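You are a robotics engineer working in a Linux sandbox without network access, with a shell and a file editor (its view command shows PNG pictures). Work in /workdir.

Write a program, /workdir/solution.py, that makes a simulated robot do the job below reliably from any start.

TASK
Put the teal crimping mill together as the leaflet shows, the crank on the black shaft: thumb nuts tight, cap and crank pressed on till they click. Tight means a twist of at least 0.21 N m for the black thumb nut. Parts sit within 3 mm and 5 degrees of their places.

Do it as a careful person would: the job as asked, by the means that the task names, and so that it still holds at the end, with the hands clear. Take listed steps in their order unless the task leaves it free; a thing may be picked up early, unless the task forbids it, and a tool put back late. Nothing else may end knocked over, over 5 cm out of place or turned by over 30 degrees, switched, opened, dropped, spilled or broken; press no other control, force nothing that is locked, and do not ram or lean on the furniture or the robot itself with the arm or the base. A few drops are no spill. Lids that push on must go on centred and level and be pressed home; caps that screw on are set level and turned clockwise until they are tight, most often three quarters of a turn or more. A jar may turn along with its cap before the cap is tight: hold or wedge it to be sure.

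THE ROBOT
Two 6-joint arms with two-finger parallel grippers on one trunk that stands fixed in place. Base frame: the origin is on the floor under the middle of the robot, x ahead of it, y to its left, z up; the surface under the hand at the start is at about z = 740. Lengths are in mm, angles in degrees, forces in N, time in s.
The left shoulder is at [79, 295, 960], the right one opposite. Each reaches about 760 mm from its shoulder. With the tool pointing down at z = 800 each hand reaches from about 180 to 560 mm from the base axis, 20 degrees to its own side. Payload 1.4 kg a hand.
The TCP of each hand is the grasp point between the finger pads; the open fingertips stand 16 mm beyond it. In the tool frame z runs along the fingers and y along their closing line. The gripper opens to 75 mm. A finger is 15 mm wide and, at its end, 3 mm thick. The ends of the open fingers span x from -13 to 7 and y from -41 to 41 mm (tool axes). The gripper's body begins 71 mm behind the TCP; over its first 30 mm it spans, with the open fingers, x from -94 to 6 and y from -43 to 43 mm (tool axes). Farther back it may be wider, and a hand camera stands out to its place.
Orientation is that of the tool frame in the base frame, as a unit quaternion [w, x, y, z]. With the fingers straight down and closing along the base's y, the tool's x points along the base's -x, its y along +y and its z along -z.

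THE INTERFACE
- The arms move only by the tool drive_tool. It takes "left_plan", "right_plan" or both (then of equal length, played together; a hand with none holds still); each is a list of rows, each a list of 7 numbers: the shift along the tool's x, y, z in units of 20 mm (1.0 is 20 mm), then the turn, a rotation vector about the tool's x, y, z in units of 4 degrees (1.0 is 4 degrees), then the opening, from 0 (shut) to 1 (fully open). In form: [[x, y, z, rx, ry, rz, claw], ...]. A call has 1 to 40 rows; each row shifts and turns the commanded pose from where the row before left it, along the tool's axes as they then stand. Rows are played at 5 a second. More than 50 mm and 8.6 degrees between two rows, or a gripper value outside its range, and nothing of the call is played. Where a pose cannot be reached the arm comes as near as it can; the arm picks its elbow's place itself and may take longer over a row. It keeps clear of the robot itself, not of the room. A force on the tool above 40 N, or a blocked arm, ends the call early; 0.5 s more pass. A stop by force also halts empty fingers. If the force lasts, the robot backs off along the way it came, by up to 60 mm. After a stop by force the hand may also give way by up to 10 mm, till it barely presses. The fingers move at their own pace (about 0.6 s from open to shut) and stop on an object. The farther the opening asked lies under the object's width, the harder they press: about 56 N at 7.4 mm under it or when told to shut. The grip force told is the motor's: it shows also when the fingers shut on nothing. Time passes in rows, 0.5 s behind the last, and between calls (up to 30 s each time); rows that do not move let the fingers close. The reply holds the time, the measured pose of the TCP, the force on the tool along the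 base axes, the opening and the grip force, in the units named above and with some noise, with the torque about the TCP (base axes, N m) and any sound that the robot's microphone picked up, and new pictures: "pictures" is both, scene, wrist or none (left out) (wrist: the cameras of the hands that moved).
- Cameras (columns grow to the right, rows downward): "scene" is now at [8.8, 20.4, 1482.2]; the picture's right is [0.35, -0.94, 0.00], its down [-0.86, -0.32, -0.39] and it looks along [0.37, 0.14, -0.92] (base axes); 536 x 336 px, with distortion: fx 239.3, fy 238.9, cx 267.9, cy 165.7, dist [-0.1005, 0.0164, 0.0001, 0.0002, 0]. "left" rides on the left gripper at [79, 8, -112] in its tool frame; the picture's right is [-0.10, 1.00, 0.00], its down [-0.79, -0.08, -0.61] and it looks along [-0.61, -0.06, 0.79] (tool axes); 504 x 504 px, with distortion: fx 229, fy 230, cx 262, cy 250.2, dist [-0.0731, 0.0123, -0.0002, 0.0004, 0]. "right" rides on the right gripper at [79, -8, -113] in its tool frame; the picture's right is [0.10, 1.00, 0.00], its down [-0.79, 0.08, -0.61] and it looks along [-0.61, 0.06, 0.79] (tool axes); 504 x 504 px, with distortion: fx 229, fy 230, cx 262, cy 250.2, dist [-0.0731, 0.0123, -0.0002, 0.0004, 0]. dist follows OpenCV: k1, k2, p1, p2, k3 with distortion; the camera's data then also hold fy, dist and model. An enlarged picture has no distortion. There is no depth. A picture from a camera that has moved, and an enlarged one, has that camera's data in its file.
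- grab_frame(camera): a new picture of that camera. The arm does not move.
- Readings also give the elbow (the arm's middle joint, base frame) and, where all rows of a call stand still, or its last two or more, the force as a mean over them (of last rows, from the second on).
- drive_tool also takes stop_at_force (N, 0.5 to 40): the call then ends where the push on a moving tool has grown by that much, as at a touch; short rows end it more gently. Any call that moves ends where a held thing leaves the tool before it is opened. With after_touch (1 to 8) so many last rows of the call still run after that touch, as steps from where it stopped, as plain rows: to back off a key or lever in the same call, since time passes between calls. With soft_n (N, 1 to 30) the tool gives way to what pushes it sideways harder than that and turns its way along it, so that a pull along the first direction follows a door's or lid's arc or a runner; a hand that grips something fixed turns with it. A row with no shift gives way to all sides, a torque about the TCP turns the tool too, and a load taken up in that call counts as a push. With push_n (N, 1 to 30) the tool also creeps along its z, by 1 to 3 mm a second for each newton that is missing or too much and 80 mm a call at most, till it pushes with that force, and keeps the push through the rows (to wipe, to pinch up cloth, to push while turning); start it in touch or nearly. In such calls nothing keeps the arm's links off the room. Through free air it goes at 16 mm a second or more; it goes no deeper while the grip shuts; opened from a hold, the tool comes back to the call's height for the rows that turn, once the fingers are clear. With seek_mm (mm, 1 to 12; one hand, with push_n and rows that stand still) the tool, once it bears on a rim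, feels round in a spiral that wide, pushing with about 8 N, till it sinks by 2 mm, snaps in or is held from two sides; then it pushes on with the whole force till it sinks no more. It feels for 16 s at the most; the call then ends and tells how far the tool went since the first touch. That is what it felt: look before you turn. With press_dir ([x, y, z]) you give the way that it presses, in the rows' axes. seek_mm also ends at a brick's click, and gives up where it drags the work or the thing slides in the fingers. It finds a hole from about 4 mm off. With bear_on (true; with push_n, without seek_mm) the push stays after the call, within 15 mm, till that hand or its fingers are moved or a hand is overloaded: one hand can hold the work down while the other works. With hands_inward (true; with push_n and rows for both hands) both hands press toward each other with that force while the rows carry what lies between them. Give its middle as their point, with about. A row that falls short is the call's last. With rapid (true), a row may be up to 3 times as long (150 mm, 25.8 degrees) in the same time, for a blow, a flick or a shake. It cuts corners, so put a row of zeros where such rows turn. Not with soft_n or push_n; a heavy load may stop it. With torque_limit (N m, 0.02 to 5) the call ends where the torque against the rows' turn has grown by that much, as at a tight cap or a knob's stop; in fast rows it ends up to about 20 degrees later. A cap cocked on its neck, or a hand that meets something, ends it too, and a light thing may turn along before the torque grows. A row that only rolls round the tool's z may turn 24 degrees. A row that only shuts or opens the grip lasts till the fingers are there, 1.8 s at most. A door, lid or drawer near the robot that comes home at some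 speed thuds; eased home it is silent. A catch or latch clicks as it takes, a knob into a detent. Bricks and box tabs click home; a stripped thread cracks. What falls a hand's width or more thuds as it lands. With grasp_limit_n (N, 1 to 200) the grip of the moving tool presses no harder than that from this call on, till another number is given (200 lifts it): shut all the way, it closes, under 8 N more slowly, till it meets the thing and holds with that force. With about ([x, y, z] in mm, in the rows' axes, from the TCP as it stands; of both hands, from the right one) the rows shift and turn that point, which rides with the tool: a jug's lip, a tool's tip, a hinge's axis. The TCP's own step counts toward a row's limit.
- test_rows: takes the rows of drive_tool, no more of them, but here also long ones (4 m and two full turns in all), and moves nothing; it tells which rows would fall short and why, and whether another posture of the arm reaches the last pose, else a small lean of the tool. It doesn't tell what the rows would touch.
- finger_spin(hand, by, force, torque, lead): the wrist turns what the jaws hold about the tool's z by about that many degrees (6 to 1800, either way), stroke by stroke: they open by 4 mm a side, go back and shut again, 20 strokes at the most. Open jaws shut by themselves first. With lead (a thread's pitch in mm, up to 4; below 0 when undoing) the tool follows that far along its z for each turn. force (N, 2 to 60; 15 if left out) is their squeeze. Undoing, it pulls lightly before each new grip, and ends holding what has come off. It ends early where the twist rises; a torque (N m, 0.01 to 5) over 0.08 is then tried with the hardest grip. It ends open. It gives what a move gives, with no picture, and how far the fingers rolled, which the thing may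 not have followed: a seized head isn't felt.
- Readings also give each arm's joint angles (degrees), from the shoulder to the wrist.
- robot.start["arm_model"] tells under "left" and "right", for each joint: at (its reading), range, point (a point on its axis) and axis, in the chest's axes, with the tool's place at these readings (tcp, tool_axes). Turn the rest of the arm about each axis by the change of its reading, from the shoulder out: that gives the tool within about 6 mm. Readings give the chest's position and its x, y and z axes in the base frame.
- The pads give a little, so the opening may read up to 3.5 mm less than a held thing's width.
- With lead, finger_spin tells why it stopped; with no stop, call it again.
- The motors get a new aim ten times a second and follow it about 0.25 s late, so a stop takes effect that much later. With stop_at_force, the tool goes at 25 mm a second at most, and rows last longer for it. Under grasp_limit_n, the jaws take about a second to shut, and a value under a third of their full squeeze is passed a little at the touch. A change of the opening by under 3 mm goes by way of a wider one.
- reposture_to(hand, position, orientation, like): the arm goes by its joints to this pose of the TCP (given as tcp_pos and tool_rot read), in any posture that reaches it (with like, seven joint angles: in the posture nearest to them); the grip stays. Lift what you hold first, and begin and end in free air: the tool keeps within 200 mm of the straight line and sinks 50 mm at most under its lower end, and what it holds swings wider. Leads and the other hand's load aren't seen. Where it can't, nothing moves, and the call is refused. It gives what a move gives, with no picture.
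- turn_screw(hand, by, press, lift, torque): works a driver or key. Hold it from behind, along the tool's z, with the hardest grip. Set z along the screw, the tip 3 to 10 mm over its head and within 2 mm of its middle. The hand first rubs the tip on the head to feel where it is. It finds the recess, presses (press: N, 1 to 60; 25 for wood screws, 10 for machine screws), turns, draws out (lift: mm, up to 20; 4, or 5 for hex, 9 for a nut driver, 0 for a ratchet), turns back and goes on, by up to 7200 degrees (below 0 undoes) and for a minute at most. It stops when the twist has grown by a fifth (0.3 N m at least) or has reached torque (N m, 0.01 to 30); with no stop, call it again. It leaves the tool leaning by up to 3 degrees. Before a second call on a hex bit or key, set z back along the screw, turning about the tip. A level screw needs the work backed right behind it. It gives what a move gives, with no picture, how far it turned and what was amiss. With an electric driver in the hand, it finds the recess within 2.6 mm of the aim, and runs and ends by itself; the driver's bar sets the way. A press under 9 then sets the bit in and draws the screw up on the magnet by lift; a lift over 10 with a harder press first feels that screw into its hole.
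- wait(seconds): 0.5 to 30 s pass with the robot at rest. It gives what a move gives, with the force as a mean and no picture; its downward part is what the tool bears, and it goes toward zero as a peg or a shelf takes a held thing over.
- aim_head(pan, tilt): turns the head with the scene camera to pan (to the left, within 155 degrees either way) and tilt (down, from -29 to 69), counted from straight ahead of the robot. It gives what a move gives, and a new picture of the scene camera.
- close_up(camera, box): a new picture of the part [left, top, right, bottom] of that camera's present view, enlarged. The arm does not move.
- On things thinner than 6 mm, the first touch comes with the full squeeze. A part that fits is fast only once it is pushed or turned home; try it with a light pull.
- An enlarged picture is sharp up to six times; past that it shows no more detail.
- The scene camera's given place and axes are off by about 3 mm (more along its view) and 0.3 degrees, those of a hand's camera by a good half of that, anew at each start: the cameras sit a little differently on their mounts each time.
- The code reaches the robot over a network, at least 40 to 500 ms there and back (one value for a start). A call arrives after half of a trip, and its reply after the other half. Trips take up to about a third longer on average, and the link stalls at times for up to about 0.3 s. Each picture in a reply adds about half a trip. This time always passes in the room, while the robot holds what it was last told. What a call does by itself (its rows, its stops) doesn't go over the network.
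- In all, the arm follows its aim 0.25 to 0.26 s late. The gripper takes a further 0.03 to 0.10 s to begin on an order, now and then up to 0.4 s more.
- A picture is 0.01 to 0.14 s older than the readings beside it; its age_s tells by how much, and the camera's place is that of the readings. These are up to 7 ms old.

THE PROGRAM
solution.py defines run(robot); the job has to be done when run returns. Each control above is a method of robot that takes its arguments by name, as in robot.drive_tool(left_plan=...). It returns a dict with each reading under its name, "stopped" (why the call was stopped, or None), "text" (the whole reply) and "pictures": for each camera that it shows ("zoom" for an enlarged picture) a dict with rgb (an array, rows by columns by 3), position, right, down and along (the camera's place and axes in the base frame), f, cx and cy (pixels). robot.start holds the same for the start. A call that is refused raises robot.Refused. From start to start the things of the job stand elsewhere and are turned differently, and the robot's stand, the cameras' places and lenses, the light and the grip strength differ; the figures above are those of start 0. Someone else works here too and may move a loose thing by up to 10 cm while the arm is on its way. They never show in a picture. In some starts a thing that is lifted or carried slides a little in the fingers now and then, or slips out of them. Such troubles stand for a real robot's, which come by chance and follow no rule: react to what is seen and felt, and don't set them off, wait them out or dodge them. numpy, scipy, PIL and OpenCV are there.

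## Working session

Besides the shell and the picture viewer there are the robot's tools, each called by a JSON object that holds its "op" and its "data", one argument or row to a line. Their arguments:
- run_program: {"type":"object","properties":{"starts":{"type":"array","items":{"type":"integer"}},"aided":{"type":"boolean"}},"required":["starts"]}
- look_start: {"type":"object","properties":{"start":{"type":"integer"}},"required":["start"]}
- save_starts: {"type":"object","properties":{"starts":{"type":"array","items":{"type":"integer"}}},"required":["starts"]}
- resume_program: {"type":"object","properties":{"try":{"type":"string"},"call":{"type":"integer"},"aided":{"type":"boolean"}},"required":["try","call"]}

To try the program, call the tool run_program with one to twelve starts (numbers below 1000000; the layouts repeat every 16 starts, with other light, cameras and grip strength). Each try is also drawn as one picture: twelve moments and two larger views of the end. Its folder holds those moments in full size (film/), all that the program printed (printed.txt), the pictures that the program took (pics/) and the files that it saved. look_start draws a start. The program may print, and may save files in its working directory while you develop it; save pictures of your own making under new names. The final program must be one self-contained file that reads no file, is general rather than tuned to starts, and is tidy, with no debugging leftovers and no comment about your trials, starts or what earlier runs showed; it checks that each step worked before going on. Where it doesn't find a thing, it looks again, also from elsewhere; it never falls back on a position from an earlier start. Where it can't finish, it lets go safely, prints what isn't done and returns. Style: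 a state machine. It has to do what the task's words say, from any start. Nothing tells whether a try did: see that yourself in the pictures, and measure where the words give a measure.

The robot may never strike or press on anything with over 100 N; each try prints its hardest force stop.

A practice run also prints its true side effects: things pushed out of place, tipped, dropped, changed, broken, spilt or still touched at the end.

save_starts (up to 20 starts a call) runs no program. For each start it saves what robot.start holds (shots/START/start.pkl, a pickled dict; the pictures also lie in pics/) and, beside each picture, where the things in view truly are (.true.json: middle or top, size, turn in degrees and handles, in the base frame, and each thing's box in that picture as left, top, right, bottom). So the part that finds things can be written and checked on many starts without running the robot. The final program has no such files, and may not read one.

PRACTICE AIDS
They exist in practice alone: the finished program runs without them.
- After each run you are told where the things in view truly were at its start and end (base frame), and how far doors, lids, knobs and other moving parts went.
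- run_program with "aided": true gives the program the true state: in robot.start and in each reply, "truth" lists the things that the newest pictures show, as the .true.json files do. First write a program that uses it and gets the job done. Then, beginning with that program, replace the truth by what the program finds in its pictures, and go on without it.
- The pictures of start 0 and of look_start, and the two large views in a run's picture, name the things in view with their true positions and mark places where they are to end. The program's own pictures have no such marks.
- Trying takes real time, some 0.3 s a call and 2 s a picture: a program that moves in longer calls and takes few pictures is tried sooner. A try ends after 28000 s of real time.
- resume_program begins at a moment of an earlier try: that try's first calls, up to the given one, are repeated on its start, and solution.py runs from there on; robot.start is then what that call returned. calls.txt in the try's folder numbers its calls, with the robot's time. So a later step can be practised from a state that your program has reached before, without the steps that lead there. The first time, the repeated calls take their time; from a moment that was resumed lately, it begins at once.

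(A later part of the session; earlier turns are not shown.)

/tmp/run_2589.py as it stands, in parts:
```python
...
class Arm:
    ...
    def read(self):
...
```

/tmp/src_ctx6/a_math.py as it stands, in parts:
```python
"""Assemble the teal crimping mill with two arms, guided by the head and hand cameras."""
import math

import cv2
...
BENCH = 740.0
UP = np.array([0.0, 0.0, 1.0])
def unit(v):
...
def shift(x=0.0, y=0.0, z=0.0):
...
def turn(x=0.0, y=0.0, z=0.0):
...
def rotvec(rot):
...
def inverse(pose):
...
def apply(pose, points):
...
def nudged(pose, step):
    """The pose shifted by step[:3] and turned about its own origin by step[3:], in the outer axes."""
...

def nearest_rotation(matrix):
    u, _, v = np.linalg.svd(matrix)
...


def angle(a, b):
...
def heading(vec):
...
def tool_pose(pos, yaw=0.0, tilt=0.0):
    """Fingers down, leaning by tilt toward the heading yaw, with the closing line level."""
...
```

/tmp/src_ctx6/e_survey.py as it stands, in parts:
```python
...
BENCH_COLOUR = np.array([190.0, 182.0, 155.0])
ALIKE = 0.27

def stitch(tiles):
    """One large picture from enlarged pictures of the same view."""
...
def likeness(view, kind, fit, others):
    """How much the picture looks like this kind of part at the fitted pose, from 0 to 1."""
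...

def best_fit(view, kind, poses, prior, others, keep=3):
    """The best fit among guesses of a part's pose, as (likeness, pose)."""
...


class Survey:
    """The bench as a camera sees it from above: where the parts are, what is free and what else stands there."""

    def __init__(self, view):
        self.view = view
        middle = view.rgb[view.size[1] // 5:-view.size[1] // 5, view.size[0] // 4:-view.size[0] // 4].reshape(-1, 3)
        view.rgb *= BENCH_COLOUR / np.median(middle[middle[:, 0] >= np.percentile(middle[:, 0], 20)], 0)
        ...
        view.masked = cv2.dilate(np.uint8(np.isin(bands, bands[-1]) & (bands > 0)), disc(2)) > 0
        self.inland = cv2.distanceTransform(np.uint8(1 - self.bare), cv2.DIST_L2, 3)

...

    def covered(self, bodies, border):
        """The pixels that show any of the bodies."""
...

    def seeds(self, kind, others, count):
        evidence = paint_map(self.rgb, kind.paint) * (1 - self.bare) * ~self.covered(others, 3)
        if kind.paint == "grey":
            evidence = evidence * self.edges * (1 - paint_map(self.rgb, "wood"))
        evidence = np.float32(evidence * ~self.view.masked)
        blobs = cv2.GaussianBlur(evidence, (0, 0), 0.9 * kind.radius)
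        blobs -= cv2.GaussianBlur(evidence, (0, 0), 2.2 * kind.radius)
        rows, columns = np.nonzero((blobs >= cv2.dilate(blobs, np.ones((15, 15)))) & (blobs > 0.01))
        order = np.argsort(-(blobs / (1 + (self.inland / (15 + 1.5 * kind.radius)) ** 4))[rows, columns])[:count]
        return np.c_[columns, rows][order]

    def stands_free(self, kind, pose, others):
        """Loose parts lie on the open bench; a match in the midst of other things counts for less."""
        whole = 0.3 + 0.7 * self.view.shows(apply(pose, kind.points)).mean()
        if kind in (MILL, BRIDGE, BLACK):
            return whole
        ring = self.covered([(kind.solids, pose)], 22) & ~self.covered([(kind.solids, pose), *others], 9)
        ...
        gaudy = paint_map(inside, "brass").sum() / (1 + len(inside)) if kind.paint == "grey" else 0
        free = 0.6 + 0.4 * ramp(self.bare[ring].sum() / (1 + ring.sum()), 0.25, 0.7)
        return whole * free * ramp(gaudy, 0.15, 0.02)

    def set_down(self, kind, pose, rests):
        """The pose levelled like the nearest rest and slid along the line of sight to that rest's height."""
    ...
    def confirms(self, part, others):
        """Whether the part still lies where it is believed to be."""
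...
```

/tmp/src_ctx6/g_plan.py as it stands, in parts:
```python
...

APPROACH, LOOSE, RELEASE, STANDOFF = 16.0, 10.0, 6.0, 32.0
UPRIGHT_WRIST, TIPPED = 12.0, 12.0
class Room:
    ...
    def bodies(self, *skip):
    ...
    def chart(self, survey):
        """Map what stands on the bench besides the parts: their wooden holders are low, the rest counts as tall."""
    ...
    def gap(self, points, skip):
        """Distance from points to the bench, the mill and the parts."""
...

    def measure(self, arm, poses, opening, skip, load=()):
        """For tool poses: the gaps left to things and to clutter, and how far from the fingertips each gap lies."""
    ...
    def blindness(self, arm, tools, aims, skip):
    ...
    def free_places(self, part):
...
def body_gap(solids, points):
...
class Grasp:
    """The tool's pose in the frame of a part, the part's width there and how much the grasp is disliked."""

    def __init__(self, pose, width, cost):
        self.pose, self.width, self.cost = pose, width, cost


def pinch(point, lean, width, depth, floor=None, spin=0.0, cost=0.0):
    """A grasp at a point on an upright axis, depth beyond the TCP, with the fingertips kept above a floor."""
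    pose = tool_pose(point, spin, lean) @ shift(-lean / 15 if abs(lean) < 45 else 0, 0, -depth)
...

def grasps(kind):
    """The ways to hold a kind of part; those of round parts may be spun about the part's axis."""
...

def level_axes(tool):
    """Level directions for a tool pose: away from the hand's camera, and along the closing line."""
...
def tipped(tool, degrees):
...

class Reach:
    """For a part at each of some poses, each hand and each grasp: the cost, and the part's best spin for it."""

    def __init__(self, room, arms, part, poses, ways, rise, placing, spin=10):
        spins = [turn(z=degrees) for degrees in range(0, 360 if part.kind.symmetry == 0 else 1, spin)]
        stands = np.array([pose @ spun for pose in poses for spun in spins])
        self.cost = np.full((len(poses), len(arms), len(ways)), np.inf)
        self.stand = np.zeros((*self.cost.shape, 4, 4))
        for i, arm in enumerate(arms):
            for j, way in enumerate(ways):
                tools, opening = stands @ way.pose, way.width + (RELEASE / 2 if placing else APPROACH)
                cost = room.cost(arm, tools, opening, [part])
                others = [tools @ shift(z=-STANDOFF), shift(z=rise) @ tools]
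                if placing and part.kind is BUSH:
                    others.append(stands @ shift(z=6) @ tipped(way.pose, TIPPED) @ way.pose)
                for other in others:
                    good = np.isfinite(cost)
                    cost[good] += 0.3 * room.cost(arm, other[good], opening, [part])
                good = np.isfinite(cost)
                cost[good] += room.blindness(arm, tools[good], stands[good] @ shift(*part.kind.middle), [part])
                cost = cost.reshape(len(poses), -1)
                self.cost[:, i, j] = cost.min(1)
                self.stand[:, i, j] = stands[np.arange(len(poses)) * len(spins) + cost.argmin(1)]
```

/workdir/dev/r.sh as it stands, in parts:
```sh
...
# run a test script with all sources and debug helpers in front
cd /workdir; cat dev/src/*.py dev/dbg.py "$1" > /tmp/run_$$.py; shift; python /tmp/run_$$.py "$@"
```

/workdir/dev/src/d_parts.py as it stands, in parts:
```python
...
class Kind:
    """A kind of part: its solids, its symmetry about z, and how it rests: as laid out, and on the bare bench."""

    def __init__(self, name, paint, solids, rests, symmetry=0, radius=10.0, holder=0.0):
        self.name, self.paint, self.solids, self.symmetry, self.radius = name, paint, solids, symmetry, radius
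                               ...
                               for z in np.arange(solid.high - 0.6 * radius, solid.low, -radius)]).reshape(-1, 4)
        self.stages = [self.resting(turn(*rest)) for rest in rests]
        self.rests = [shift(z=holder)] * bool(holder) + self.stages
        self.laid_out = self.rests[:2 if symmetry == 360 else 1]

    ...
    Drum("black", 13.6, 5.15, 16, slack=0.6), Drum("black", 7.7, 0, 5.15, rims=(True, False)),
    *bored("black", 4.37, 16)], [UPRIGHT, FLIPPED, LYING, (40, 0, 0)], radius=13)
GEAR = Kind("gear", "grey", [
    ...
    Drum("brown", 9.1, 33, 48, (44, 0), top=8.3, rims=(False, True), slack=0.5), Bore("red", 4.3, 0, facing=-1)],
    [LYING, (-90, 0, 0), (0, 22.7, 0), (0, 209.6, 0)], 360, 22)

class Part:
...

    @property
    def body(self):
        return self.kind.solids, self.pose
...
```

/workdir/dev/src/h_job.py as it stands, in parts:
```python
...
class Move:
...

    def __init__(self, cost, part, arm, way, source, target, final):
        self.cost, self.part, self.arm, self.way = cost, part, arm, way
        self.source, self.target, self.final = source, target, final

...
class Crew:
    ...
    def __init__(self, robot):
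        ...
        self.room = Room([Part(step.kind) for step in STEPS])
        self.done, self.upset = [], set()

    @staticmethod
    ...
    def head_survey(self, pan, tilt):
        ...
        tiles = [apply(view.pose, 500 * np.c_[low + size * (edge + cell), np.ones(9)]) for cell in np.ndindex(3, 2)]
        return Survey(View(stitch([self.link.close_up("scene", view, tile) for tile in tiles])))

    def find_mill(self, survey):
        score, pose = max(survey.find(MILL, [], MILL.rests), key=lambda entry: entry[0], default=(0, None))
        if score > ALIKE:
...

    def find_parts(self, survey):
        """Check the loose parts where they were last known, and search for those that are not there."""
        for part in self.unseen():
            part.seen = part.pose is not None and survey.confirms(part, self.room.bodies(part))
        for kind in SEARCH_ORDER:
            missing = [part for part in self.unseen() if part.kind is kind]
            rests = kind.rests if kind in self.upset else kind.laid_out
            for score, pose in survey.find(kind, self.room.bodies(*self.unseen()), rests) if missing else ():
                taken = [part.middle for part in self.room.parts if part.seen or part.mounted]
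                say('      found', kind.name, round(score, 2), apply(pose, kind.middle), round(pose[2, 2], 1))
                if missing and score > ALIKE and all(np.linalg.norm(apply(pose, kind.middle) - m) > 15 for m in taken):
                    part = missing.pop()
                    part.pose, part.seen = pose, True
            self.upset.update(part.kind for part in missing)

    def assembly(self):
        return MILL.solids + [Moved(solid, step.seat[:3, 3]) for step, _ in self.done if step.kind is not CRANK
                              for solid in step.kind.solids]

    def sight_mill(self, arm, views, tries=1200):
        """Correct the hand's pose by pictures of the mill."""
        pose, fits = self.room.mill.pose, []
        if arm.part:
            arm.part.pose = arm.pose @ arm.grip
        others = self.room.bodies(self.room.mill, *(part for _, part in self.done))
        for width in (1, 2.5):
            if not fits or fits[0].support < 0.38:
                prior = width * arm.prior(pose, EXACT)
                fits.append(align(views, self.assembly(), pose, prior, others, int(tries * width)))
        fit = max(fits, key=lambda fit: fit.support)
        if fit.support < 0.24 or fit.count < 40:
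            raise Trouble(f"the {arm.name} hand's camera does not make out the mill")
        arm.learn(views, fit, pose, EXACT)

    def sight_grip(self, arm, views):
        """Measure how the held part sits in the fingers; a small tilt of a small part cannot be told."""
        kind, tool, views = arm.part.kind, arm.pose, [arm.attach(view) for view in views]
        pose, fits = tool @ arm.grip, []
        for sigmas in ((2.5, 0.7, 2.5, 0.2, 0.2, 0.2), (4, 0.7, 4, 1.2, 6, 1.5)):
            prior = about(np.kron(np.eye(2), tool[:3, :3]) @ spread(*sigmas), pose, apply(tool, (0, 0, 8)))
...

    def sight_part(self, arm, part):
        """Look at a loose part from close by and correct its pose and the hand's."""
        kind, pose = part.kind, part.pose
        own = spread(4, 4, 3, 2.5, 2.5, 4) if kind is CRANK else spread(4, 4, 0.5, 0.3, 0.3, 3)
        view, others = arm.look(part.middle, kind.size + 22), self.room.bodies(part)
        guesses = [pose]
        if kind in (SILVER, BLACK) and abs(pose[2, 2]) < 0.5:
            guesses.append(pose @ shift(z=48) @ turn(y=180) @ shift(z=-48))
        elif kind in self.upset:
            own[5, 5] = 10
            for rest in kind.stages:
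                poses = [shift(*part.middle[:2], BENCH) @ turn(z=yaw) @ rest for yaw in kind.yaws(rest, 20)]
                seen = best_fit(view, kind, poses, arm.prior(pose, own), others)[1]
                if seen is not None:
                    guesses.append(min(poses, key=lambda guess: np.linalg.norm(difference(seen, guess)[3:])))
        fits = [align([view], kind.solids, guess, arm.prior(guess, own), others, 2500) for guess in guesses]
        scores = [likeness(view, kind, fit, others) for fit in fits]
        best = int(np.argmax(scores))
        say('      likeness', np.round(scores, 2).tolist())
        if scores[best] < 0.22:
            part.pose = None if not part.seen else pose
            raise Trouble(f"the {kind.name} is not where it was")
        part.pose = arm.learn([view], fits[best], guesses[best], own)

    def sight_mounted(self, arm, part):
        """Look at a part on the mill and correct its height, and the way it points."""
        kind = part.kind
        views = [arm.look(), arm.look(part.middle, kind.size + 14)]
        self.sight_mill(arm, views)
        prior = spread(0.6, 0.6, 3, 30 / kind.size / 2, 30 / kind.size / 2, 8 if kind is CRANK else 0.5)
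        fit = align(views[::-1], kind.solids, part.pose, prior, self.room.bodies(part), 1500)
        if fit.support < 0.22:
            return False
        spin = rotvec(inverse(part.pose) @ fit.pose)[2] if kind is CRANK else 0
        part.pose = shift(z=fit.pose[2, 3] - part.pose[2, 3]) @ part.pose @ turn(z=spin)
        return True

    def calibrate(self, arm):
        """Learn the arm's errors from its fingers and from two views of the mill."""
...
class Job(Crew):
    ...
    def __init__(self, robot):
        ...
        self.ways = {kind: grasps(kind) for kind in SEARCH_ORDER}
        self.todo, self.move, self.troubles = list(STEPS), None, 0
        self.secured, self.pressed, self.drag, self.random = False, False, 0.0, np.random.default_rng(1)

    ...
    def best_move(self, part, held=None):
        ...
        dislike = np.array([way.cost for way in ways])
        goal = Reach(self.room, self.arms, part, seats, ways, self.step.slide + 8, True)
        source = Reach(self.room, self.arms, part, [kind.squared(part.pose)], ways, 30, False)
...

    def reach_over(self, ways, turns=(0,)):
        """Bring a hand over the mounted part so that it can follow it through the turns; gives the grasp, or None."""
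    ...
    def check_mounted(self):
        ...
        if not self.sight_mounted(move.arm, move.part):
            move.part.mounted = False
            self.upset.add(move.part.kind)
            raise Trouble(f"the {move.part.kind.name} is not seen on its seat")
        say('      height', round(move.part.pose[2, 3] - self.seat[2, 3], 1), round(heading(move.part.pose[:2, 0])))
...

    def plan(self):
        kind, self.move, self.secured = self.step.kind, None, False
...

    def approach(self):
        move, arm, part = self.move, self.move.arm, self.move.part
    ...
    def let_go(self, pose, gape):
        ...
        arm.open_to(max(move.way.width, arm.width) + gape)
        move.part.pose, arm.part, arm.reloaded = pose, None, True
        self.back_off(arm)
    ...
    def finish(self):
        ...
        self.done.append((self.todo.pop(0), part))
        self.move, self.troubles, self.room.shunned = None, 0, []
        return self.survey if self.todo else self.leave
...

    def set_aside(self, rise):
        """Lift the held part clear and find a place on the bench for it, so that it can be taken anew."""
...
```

```bash
cd /workdir; python - <<'E'
import sys;sys.path.insert(0,'dev')
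from sub import sub
def cut(f,a,b,new):
    f='dev/src/'+f;s=open(f).read();i=s.index(a);j=s.index(b,i) if b else len(s);open(f,'w').write(s[:i]+new+s[j:])
# ---- parts
sub('d_parts.py','''    """A kind of part: its solids, its symmetry about z, and how it rests: as laid out, and on the bare bench."""

    def __init__(self, name, paint, solids, rests, symmetry=0, radius=10.0, holder=0.0):''','''    """A kind of part: its solids, its symmetry about z, and how it may rest.

    It can be put down in any of its stages; it only falls into an odd rest; a holder keeps it upright over the bench.
    """

    def __init__(self, name, paint, solids, stages, symmetry=0, radius=10.0, holder=0.0, odd=()):''')
sub('d_parts.py','''        self.stages = [self.resting(turn(*rest)) for rest in rests]
        self.rests = [shift(z=holder)] * bool(holder) + self.stages
''','''        self.stages = [self.resting(turn(*rest)) for rest in stages]
        self.rests = [shift(z=holder)] * bool(holder) + self.stages + [self.resting(turn(*rest)) for rest in odd]
''')
sub('d_parts.py',"[UPRIGHT, FLIPPED, LYING, (40, 0, 0)], radius=13)","[UPRIGHT, FLIPPED, LYING], radius=13, odd=[(40, 0, 0)])")
sub('d_parts.py',"[LYING, (-90, 0, 0), (0, 22.7, 0), (0, 209.6, 0)], 360, 22)","[LYING, (-90, 0, 0)], 360, 22, odd=[(0, 22.7, 0), (0, 209.6, 0)])")
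# ---- survey
sub('a_math.py','''def nearest_rotation''','''def in_line(eye, points, height):
    """Where the lines from an eye through points come to a height."""
    return eye + (points - eye) * (height - eye[2]) / (points[..., 2:] - eye[2])


def nearest_rotation''')
cut('e_survey.py','def best_fit','class Survey','''def best_fit(view, kind, guesses, priors, others, keep=3, tries=300):
    """The best fit among guesses of a part's pose, as its likeness, the fit and the index of the guess."""
    random, ranked, fits = np.random.default_rng(1), [], []
    for index, (pose, prior) in enumerate(zip(guesses, priors)):
        outline = Outline(view, kind.solids, pose, others)
        if outline.count >= 12:
            steps = random.standard_normal((tries, prior.shape[1])) @ prior.T
            reach = max(1.5, (1 + kind.radius / 15) * np.median(outline.scale))
            scores = outline.scores(view, steps, reach) + 0.6 * filled(view, kind.solids, pose, steps)
            ranked.append((scores.max(), nudged(pose, steps[scores.argmax()]), index))
    for _, pose, index in sorted(ranked, key=lambda entry: -entry[0])[:keep]:
        fit = align([view], kind.solids, pose, priors[index] * 0.5, others, 2 * tries)
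        fits.append((likeness(view, kind, fit, others), fit, index))
    return max(fits, key=lambda entry: entry[0], default=(0.0, None, None))


def set_down(kind, pose, rest, eye):
    """The pose levelled like a resting one and slid along the line of sight to its height."""
    level = turn(z=rotvec(pose @ inverse(rest))[2]) @ rest
    middle = in_line(eye, apply(pose, kind.middle), apply(rest, kind.middle)[2])
    return shift(*(middle - apply(level, kind.middle))) @ level


''')
sub('e_survey.py','''    def __init__(self, view):
        self.view = view
''','''    def __init__(self, view, room):
        self.view, self.room = view, room
''')
cut('e_survey.py','        self.inland = cv2.dist','    def covered','''        if view.screens:
            spots = self.ground(np.argwhere(np.ones(shade.shape))[:, ::-1])
            view.masked |= hidden(view.screens, spots, view.eye).reshape(shade.shape)

    def ground(self, pixels):
        """The points of the bench that lie behind pixels."""
        view = self.view
        rays = np.c_[(pixels - view.centre) / view.focal, np.ones(len(pixels))]
        return in_line(view.eye, apply(view.pose, rays), BENCH)

''')
cut('e_survey.py','    def seeds','    def stands_free','''    def seeds(self, kind, others, count):
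        """Pixels in the middle of patches of the part's paint, on the bench or on a teal plate."""
        taken = [([solid for solid in solids if solid.paint != "teal" or kind.paint == "teal"], pose)
                 for solids, pose in others]
        evidence = paint_map(self.rgb, kind.paint) * (1 - self.bare) * ~self.covered(taken, 3)
        if kind.paint == "grey":
            evidence = evidence * self.edges * (1 - paint_map(self.rgb, "wood"))
        evidence = np.float32(evidence * ~self.view.masked)
        blobs = cv2.GaussianBlur(evidence, (0, 0), 0.9 * kind.radius)
        blobs -= cv2.GaussianBlur(evidence, (0, 0), 2.2 * kind.radius)
        rows, columns = np.nonzero((blobs >= cv2.dilate(blobs, np.ones((15, 15)))) & (blobs > 0.01))
        inland = cv2.distanceTransform(np.uint8((self.bare == 0) & ~self.covered(others, 0)), cv2.DIST_L2, 3)
        order = np.argsort(-(blobs / (1 + (inland / (15 + 1.5 * kind.radius)) ** 4))[rows, columns])[:count]
        return np.c_[columns, rows][order]

''')
sub('e_survey.py',"ramp(self.bare[ring].sum() / (1 + ring.sum()), 0.25, 0.7)","ramp((50 + self.bare[ring].sum()) / (50 + ring.sum()), 0.25, 0.7)")
cut('e_survey.py','    def set_down',None,'''    def confirms(self, part):
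        """Whether the part still lies where it is believed to be."""
        others = self.room.bodies(part)
        fit = align([self.view], part.kind.solids, part.pose, spread(3, 3, 1, 0.5, 0.5, 2), others, 600)
        moved = np.linalg.norm(apply(fit.pose, part.kind.middle) - part.middle)
        return moved < 8 and likeness(self.view, part.kind, fit, others) > ALIKE

    def find(self, kind, rests, skip):
        """Fits of this kind of part, the best first, as (score, pose); the parts to skip are not in the way."""
        found, others, eye = [], self.room.bodies(*skip), self.view.eye
        prior = spread(9, 9, 2, 0.5, 0.5, 7) if kind.radius > 15 else spread(3.5, 3.5, 1, 0.5, 0.5, 7)
        if kind is CRANK:
            prior = spread(8, 8, 5, 3, 3, 8)
        for spot in self.ground(self.seeds(kind, others, 3 if kind.paint == "teal" else 6)):
            guesses = self.room.resting_poses(kind, rests, eye, spot, skip)
            score, fit, index = best_fit(self.view, kind, guesses, [prior] * len(guesses), others)
            if fit:
                pose = set_down(kind, fit.pose, guesses[index], eye)
                found.append((score * self.stands_free(kind, fit.pose, others), pose))
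        return sorted(found, key=lambda entry: -entry[0])


''')
# ---- plan
sub('g_plan.py','''    def measure(self''','''    def resting_poses(self, kind, rests, eye, point, skip):
        """The poses in which a part may rest on the bench or the mill, with its mark in line with an eye and a point."""
        poses, tests = [], []
        for floor in (BENCH, BENCH + BASE_TOP, BENCH + BRIDGE_TOP):
            for pose in [shift(z=floor) @ turn(z=yaw) @ rest for rest in rests for yaw in kind.yaws(rest, 20)]:
                mark = apply(pose, kind.mark)
                poses.append(shift(*(in_line(eye, point, mark[2]) - mark)) @ pose)
                middle = apply(poses[-1], kind.middle)
                tests.append([middle, (*middle[:2], floor)])
        gaps = self.gap(np.array(tests), skip)
        return [pose for pose, (free, afloat) in zip(poses, gaps) if free > 1 and afloat < 3]

    def measure(self''')
sub('g_plan.py',"APPROACH, LOOSE, RELEASE, STANDOFF = 16.0, 10.0, 6.0, 32.0","APPROACH, NARROW, LOOSE, RELEASE, STANDOFF = 16.0, 7.0, 10.0, 6.0, 32.0")
sub('g_plan.py','''    """The tool's pose in the frame of a part, the part's width there and how much the grasp is disliked."""

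    def __init__(self, pose, width, cost):
        self.pose, self.width, self.cost = pose, width, cost
''','''    """The tool's pose in the frame of a part, the part's width there and how much the grasp is disliked.

    A rough grasp only serves to take the part out of a tight place.
    """

    def __init__(self, pose, width, cost, rough=False):
        self.pose, self.width, self.cost, self.rough = pose, width, cost, rough
''')
cut('g_plan.py','def grasps(kind)','def level_axes','''def crosswise(point, side, lean, width, depth, floor=None, spin=0.0, cost=0.0):
    """A grasp from the side of a part, with the closing line along its z axis."""
    return Grasp(shift(*point) @ turn(x=side) @ pinch((0, 0, 0), lean, width, depth, floor, spin).pose, width, cost)


def grasps(kind):
    """The ways to hold a kind of part; those of round parts may be spun about the part's axis."""
    steep, flat, top = (12, 0, 22, 32, 44, -12, -25), (-60, -48, 60, 90, -90), kind.points[:, 2].max()
    if kind in (SILVER, BLACK):
        ways = [pinch((0, 0, top - 14), lean, 7.8, 0) for lean in steep]
        ways += [pinch((0, 0, z), lean, 28.4, 6, cost=z / 200) for lean in (*flat, 68) for z in (45, 62)]
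        ways += [pinch((0, 0, 50), lean, 28.4, 11, cost=1.5) for lean in (90, -90, 70, -70, 115, -115)]
        rough = [pinch((0, 0, z), lean, width, 9) for lean in (90, -90, 60, -60, 120, -120)
                 for z, width in ((7, 7.8), (28, 28.4), (70, 28.4), (88, 7.8), (top - 8, 7.8))]
    elif kind is BRIDGE:
        ways = [pinch((0, 0, 4), lean, 32, 7, floor, spin, cost) for lean in steep for spin in (90, -90)
                for floor, cost in ((-2.5, 0), (2, 1))]
        rough = [pinch((0, y, 4), lean, 32, 7, 1.5, spin, abs(y) / 60) for lean in (0, 25, 45, -25)
                 for spin in (90, -90) for y in (-66, -40, 40, 66)]
    elif kind is CRANK:
        ways = [pinch((x, 0, z), lean, 18, depth, spin=spin, cost=abs(lean) / 90) for x, z in ((0, 9), (44, 37))
                for lean, depth in ((60, 11.5), (75, 10.5), (90, 9.5), (-60, 11.5), (-75, 10.5), (-90, 9.5), (110, 11))
                for spin in (90, -90)]
        ways += [crosswise((x, 0, 20.5), side, lean, 5, 9, -5.5, spin, 1 + (lean / 45) ** 2)
                 for side in (90, -90) for x, spin in ((21, 180), (25, 0)) for lean in (0, 20, 35, -20)]
        ways += [pinch((0, 0, 13), lean, 18, 9, 6, 180, 1) for lean in (-20, 0, 20)]
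        rough = [pinch((x, 0, z), lean, 18, 10, spin=spin) for x, z, leans in ((0, 7, (125, 150)), (44, 40, (25, 50)))
                 for lean in leans for spin in (0, 90, 180, -90)]
    else:
        z, width, floor = {BUSH: (13, 22, 9.3), NUT: (10, 28, 3), GEAR: (11, 18, 8.5), CAP: (6, 16, 2.2)}[kind]
        ways = [pinch((0, 0, z), lean, width, 9, floor) for lean in (*steep, *flat)]
        ways += [pinch((0, 0, z), lean, width, 10, cost=0.5) for lean in (135, -135, 165)]
        if kind is BUSH:
            ways += [pinch((0, 0, z), lean, width, 9, floor + 2.7, cost=0.4) for lean in (0, 12, 32, 38, 44)]
        if kind is GEAR:
            ways += [pinch((0, 0, 3), lean, 29.5, 11, cost=0.7) for lean in (180, 155, 135, -135, 115, 90, -90)]
        rough = [crosswise((0, 0, top / 2), 90, lean, top, 11, spin=spin) for lean in (0, 30) for spin in (0, 180)]
    ways += [Grasp(way.pose, way.width, way.cost + 1, True) for way in rough]
    return [way for way in ways if all(body_gap(kind.solids, apply(way.pose, hand_points(way.width + gape))).min() > -0.3
                                       for gape in (2.5, APPROACH))]


''')
cut('g_plan.py','class Reach',None,'''class Reach:
    """For a part at each of some poses, each hand and each grasp: the cost, and the part's best spin for it.

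    The fingers stand wider than the part by gape; a part that is being seated comes down from rise over its pose.
    """

    def __init__(self, room, arms, part, poses, ways, gape, rise=30, seating=False, spin=10):
        spins = [turn(z=degrees) for degrees in range(0, 360 if part.kind.symmetry == 0 else 1, spin)]
        stands = np.array([pose @ spun for pose in poses for spun in spins])
        self.cost = np.full((len(poses), len(arms), len(ways)), np.inf)
        self.stand = np.zeros((*self.cost.shape, 4, 4))
        for (i, arm), (j, way) in itertools.product(enumerate(arms), enumerate(ways)):
            if seating and way.rough:
                continue
            tools, opening = stands @ way.pose, way.width + gape
            cost = room.cost(arm, tools, opening, [part])
            others = [tools @ shift(z=-STANDOFF), shift(z=rise) @ tools]
            if seating and part.kind is BUSH:
                others.append(stands @ shift(z=6) @ tipped(way.pose, TIPPED) @ way.pose)
            for other in others:
                good = np.isfinite(cost)
                cost[good] += 0.3 * room.cost(arm, other[good], opening, [part])
            good = np.isfinite(cost)
            cost[good] += room.blindness(arm, tools[good], stands[good] @ shift(*part.kind.middle), [part])
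            cost = cost.reshape(len(poses), -1)
            self.cost[:, i, j] = cost.min(1)
            self.stand[:, i, j] = stands[np.arange(len(poses)) * len(spins) + cost.argmin(1)]


''')
sub('a_math.py',"import math\n","import itertools\nimport math\n")
# ---- job
sub('h_job.py','''    def __init__(self, cost, part, arm, way, source, target, final):
        self.cost, self.part, self.arm, self.way = cost, part, arm, way
''','''    def __init__(self, cost, part, arm, way, gape, source, target, final):
        self.cost, self.part, self.arm, self.way, self.gape = cost, part, arm, way, gape
''')
sub('h_job.py',"        self.done, self.upset = [], set()\n","        self.done, self.mirages, self.looked = [], [], False\n        self.troubles, self.random = 0, np.random.default_rng(1)\n")
sub('h_job.py',"self.todo, self.move, self.troubles = list(STEPS), None, 0\n        self.secured, self.pressed, self.drag, self.random = False, False, 0.0, np.random.default_rng(1)","self.todo, self.move = list(STEPS), None\n        self.secured, self.pressed, self.drag = False, False, 0.0")
sub('h_job.py',"for tile in tiles])))","for tile in tiles])), self.room)")
sub('h_job.py',"survey.find(MILL, [], MILL.rests)","survey.find(MILL, MILL.rests, [])")
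cut('h_job.py','    def find_parts','    def assembly','''    def find_parts(self, survey):
        """Check the loose parts where they were last known, and search for those that are not there."""
        for part in self.unseen():
            part.seen = part.pose is not None and survey.confirms(part)
        for kind in SEARCH_ORDER:
            missing = sorted((part for part in self.unseen() if part.kind is kind), key=lambda part: part.pose is None)
            for score, pose in survey.find(kind, kind.rests if self.looked else kind.laid_out, self.unseen()) if missing else ():
                say('      found', kind.name, round(score, 2), apply(pose, kind.middle), round(pose[2, 2], 1))
                claims = [part.middle for part in self.room.parts if part.seen or part.mounted] * 2 + self.mirages
                rivals = sum(np.linalg.norm(apply(pose, kind.middle) - spot) < 15 for spot in claims)
                if missing and score > ALIKE and rivals < 2:
                    part = missing.pop()
                    part.pose, part.seen = pose, True
                    part.glimpsed_from = survey.view.eye if self.looked or kind is CRANK else None
        self.looked = True

    def look_over(self, spot, distance, skip=()):
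        """Bring an open hand to where its camera has a clear view of a spot; gives that arm."""
        yaws, leans = np.array(list(itertools.product(range(0, 360, 30), (-25, -10, 5, 20)))).T
        tools = np.array([tool_pose(spot, *turns) @ shift(z=-distance) for turns in zip(yaws, leans)])
        costs = np.array([self.room.cost(arm, tools, FULL_OPENING, []) + np.abs(leans) / 40 + (not arm.calibrated)
                          + self.room.blindness(arm, tools, shift(*spot)[None], skip) for arm in self.arms])
        costs += 0.4 * self.troubles * self.random.random(costs.shape)
        index, choice = np.unravel_index(costs.argmin(), costs.shape)
        if not np.isfinite(costs.min()):
            return None
        arm = self.arms[index]
        if not arm.calibrated:
            self.calibrate(arm)
        arm.opening = FULL_OPENING
        self.travel(arm, tools[choice])
        return arm

''')
cut('h_job.py','    def sight_part','    def sight_mounted','''    def sight_part(self, arm, part):
        """Look at a loose part from close by and correct its pose and the hand's."""
        kind, guesses = part.kind, [part.pose]
        view, others = arm.look(part.middle, kind.size + 22), self.room.bodies(part)
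        if kind in (SILVER, BLACK) and abs(part.pose[2, 2]) < 0.5:
            guesses.append(part.pose @ shift(z=48) @ turn(y=180) @ shift(z=-48))
        own = spread(4, 4, 2.5, 2.5, 2.5, 3) if part.propped else spread(4, 4, 0.5, 0.3, 0.3, 3)
        owns = [about(own, guess, part.middle) for guess in guesses]
        fits = [align([view], kind.solids, guess, arm.prior(guess, own), others, 2500) for guess, own in zip(guesses, owns)]
        scores = [likeness(view, kind, fit, others) for fit in fits]
        best = int(np.argmax(scores))
        say('      likeness', np.round(scores, 2).tolist())
        if scores[best] < NEAR_ALIKE:
            raise Trouble(f"the {kind.name} is not where it was")
        part.pose = arm.learn([view], fits[best], guesses[best], owns[best])

    def sight_fallen(self, arm, part):
        """Find out from close by how a part lies: in one of its rests, or propped up by something."""
        kind, others, options = part.kind, self.room.bodies(part), []
        view, toward, wide = arm.look(part.middle, kind.size + 38), unit(part.glimpsed_from - part.middle), 3 + kind.size / 10
        rests = self.room.resting_poses(kind, kind.rests, part.glimpsed_from, apply(part.pose, kind.mark), [part])
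        for lift, own in ((0, spread(wide, wide, 0.5, 0.3, 0.3, 9)),
                          (8, np.c_[spread(wide, wide, 2, 7, 7, 9), np.r_[9 * toward, 0, 0, 0]])):
            guesses = [shift(*lift * toward) @ rest for rest in rests]
            owns = [about(own, guess, apply(guess, kind.middle)) for guess in guesses]
            score, fit, index = best_fit(view, kind, guesses, list(map(arm.prior, guesses, owns)), others, 5, 900)
            if score > NEAR_ALIKE:
                options.append((score - bool(lift) * (0.06 - 0.015 * self.troubles), bool(lift), fit, guesses[index], owns[index]))
            say('      fallen', lift, round(score, 2), *((apply(fit.pose, kind.middle), fit.pose[2, :3]) if fit else ()))
        if not options:
            self.mirages.append(part.middle)
            part.pose = None
            raise Trouble(f"the {kind.name} is not where it seemed to be")
        _, part.propped, fit, guess, own = max(options, key=lambda option: option[0])
        pose = arm.learn([view], fit, guess, own)
        part.pose, part.glimpsed_from = shift(z=max(0, BENCH - kind.lowest(pose))) @ pose, None

''')
sub('e_survey.py',"ALIKE = 0.27","ALIKE, NEAR_ALIKE = 0.27, 0.22")
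cut('h_job.py','        goal = Reach(','    def reach_over','''        goal = Reach(self.room, self.arms, part, seats, ways, RELEASE / 2, self.step.slide + 8, True)
        roomy, tight = (Reach(self.room, self.arms, part, [kind.squared(part.pose)], ways, gape) for gape in (APPROACH, NARROW))
        stands, onward = goal.stand, goal.cost + extra[:, None, None]
        first = np.minimum(roomy.cost[0], tight.cost[0] + 2) + dislike
        if held:
            first = np.full(first.shape, np.inf)
            first[self.arms.index(held.arm), ways.index(held.way)] = 0
        places = self.room.free_places(part) if held or (first + onward).min() > DETOUR + 1 else []
        if places:
            stage = Reach(self.room, self.arms, part, places, ways, APPROACH, spin=30)
            stands = np.concatenate([stands, stage.stand])
            for _ in range(3):
                rest = np.minimum((stage.cost + dislike + onward.min(0)).min((1, 2)), 100 if held else np.inf)
                onward = np.concatenate([onward[:len(seats)], stage.cost + DETOUR + rest[:, None, None]])
        if held:
            onward[:len(seats)] = np.inf
        cost = first + onward
        k, i, j = np.unravel_index(cost.argmin(), cost.shape)
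        source, gape = (roomy, APPROACH) if roomy.cost[0, i, j] <= tight.cost[0, i, j] + 2 else (tight, NARROW)
        return Move(cost[k, i, j], part, self.arms[i], ways[j], gape, source.stand[0, i, j], stands[k, i, j], k < len(seats))

''')
sub('h_job.py','''            move.part.mounted = False
            self.upset.add(move.part.kind)
''','''            move.part.mounted, move.part.pose = False, None
''')
cut('h_job.py','    def plan(self)','    def approach(self)','''    def loose(self):
        """The parts that would do for this step."""
        return [part for part in self.room.parts if part.kind is self.step.kind and not part.mounted]

    def search(self):
        """Look with a hand's camera round the mill and behind the holders, where the head's may not see."""
        spots = apply(self.room.mill.pose, [(55, 0, 20), (-45, 0, 20), (10, 115, 10), (10, -115, 10)])
        for spot in [*spots, *((x + 60, y, BENCH + 10) for x, y, _ in self.room.holders)]:
            arm = self.look_over(spot, 130)
            if arm:
                self.find_parts(Survey(arm.look(spot, 140), self.room))
            if all(part.pose is not None for part in self.loose()):
                return self.plan
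        raise Trouble(f"a {self.step.kind.name} is not found")

    def examine(self):
        part = next(part for part in self.loose() if part.glimpsed_from is not None)
        arm = self.look_over(part.middle, 45 + part.kind.size / 2, [part])
        if not arm:
            self.mirages.append(part.middle)
            part.pose = None
            raise Trouble(f"no hand gets near the {part.kind.name}")
        self.sight_fallen(arm, part)
        return self.plan

    def plan(self):
        self.move, self.secured = None, False
        if any(part.pose is None for part in self.loose()):
            return self.search
        if any(part.glimpsed_from is not None for part in self.loose()):
            return self.examine
        move = min(map(self.best_move, self.loose()), key=lambda move: move.cost + 5 * (not move.part.seen))
        if not np.isfinite(move.cost):
            for part in self.loose():
                part.doubt_pose()
            raise Trouble(f"no hand can take the {move.part.kind.name} from where it lies")
        self.move, arm = move, move.arm
        if not arm.calibrated:
            self.calibrate(arm)
        arm.opening = move.way.width + move.gape
        for stand in (move.source, move.target):
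            if not arm.allows(stand @ move.way.pose):
                self.room.shunned.append((arm.name, stand @ move.way.pose, 12))
                self.troubles += 0.2
                return self.plan
        return self.approach

''')
sub('d_parts.py','''    @property
    def body(self):''','''    def doubt_pose(self):
        if self.pose is not None and self.glimpsed_from is None:
            self.glimpsed_from = self.middle + 700 * UP

    @property
    def body(self):''')
sub('h_job.py',"move.part.pose, arm.part, arm.reloaded = pose, None, True","move.part.pose, move.part.propped, arm.part, arm.reloaded = pose, False, None, True")
sub('h_job.py',"self.move, self.troubles, self.room.shunned = None, 0, []","self.move, self.troubles, self.room.shunned, self.mirages = None, 0, [], []")
cut('h_job.py','        if arm.part:\n            part.pose = arm.pose @ arm.grip\n            near','    def set_aside','''        if arm.part:
            part.pose = arm.pose @ arm.grip
            near = move.final and np.linalg.norm(part.pose[:2, 3] - self.seat[:2, 3]) < 12
            if arm.width > 2.5:
                return self.set_aside(near * (self.seat[2, 3] + self.step.slide + 14 - part.pose[2, 3]))
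            arm.part, part.mounted, part.pose = None, near, shift(z=self.step.rest) @ move.target if near else None
        if arm.opening == 0:
            arm.open_to(arm.width + LOOSE)
        if self.room.gap(apply(arm.pose, hand_points(arm.width)), []).min() < 15:
            self.back_off(arm)
        if part.mounted:
            return self.revisit
        part.doubt_pose()
        self.move = None
        return self.survey

''')
E
grep -n "upset" dev/src/*.py
cat > dev/w.py <<'E'
import os
def world(s):
    job=Job(FakeRobot(s));f=f'/tmp/world{s}.pkl'
    d=pickle.load(open(f'runs/009_start{s}/survey.pkl','rb'));S=Survey(View(stitch(d["tiles"])),job.room)
    if not os.path.exists(f):
        job.park=lambda:0;job.head_survey=lambda *a:S;job.survey()
        pickle.dump([p.pose for p in (job.room.mill,*job.room.parts)],open(f,'wb'))
    for p,q in zip((job.room.mill,*job.room.parts),pickle.load(open(f,'rb'))): p.pose=q
    for p in job.room.parts: p.seen=True;p.glimpsed_from=None
    job.room.holders=None;job.room.chart(S);job.truth=d['truth']
    for a in job.arms: a.calibrated=True;a.allows=lambda p:True
    return job
E
cat dev/w.py > dev/t_plan.py; cat >> dev/t_plan.py <<'E'
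for s in map(int,sys.argv[1:]):
    t0=time.time();job=world(s);line=f'{s} {time.time()-t0:.0f}s mill{job.room.mill.pose[:2,3].round()}';t0=time.time()
    for p in job.room.parts:
        T=[np.linalg.norm(p.middle-t['centre']) for t in job.truth if p.kind.name in t['name']] if p.pose is not None else [999]
        if T and min(T)>14: line+=f' BAD {p.kind.name} {min(T):.0f}'
    n=0
    while job.todo and n<20:
        n+=1
        try: job.plan()
        except Trouble as e: line+=f' X({e})';job.todo.pop(0);continue
        m=job.move;line+=f' {m.part.kind.name[:3]}:{m.arm.name[0]}{angle(m.way.pose[:3,2],-UP):.0f}/{m.cost:.1f}'+('' if m.final else '>')+('N' if m.gape<10 else '')+'R'*m.way.rough
        m.part.pose=m.target
        if m.part.kind is CRANK: line+=f' w{m.way.width} yaw{heading(m.target[:2,0]):.0f}'
        if m.final: m.part.mounted=True;job.finish()
    print(line,f'{time.time()-t0:.0f}s',flush=True)
E
rm /tmp/world*.pkl; export OMP_NUM_THREADS=1 OPENBLAS_NUM_THREADS=1; (dev/r.sh dev/t_plan.py 0 1 2 3 4 5 > /tmp/o1 2>&1 & dev/r.sh dev/t_plan.py 6 7 8 9 10 11 > /tmp/o2 2>&1; wait); cat /tmp/o1 /tmp/o2
```

```text
0 37s mill[382.  42.] BAD gear 176 bra:l0/0.7 bra:l38/1.3 sil:l68/1.7 bla:l12/0.0 bri:r32/3.2 thu:l0/0.2 thu:l0/0.2 gea:l22/0.1 X(no hand can take the gear from where it lies) sha:l12/0.6 cra:l60/6.2 w18 yaw-15 44s
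1 32s mill[476.  42.] BAD gear 143 bra:l0/0.7 bra:l38/1.3 sil:l60/1.6 bla:l22/0.1 bri:r32/5.2 thu:l0/0.2 thu:r0/0.4 gea:l22/0.1 gea:r22/0.1 sha:l12/0.6 cra:r90/3.9 w18 yaw-180 27s
2 29s mill[467. -14.] BAD silver shafted roller 14 BAD gear 144 bra:l0/0.7 bra:l38/1.3 sil:l120/8.1>R sil:l60/1.7 bla:l22/0.1 bri:r32/3.2 thu:l0/0.2 thu:r44/1.3 gea:l22/0.1 gea:r12/0.0 sha:l22/0.7 cra:l90/4.0 w18 yaw0 38s
3 31s mill[431. -69.] BAD gear 94 bra:l0/0.7 bra:l38/1.3 sil:r68/1.7 bla:l22/0.1 bri:r32/3.2 thu:r0/0.2 thu:l44/1.0 gea:r12/0.0 gea:r22/0.1 sha:r12/0.6 cra:r60/3.5 w18 yaw-165 32s
Traceback (most recent call last):
  File "/tmp/run_4204.py", line 2217, in <module>
    m=job.move;line+=f' {m.part.kind.name[:3]}:{m.arm.name[0]}{angle(m.way.pose[:3,2],-UP):.0f}/{m.cost:.1f}'+('' if m.final else '>')+('N' if m.gape<10 else '')+'R'*m.way.rough
                         ^^^^^^
AttributeError: 'NoneType' object has no attribute 'part'
6 39s mill[377. -58.] BAD silver shafted roller 17 BAD gear 128 bra:l0/0.7 bra:l12/6.0> bra:l12/1.5 sil:l90/8.4>R sil:l60/2.1 bla:l12/0.0 bri:r32/3.0 thu:r0/0.2 thu:r0/0.5 gea:r12/0.4 X(no hand can take the gear from where it lies) sha:l12/0.6 cra:r90/8.9> w5 yaw-60 cra:r60/3.6 w18 yaw-165 59s
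7 31s mill[375.  -5.] bra:l0/0.7 bra:l38/1.3 sil:l48/1.7 bla:l12/0.0 bri:r32/3.2 thu:r0/0.4 thu:l12/0.9 gea:r12/0.0 gea:r12/0.0 sha:r0/0.7 cra:r60/3.5 w18 yaw-150 29s
8 27s mill[425. -10.] BAD gear 50 bra:l0/0.7 bra:r38/1.3 sil:l90/7.4> sil:l68/1.7 bla:l12/0.0 bri:r32/3.3 thu:l0/0.2 thu:l32/1.2 gea:l12/0.1 X(no hand can take the gear from where it lies) sha:l12/0.6 cra:l90/4.4 w5 yaw-30 41s
9 36s mill[377. -61.] BAD gear 221 bra:l0/0.7 bra:r38/1.3 sil:l48/4.6 bla:l12/0.0 bri:r32/3.2 thu:l0/0.2 thu:l25/1.4 gea:r12/0.0 gea:r12/0.0 sha:r12/0.6 cra:l60/3.4 w18 yaw-75 33s
10 27s mill[480.  -7.] bra:l0/0.7 bra:l38/1.3 sil:l60/1.6 bla:l22/0.1 bri:r22/4.7 thu:l0/0.2 thu:r22/0.5 gea:r22/0.1 gea:r22/0.1 sha:r22/0.7 cra:r60/3.6 w18 yaw-165 23s
11 31s mill[429.  40.] BAD gear 118 BAD gear 170 bra:l0/0.7 bra:l38/1.3 sil:r60/5.1 bla:l12/0.0 bri:r22/3.9 thu:l0/0.2 thu:r0/0.2 gea:r22/0.1 X(no hand can take the gear from where it lies) sha:l22/0.9 cra:r90/8.9> w5 yaw-120 cra:r60/3.6 w18 yaw-165 36s
```

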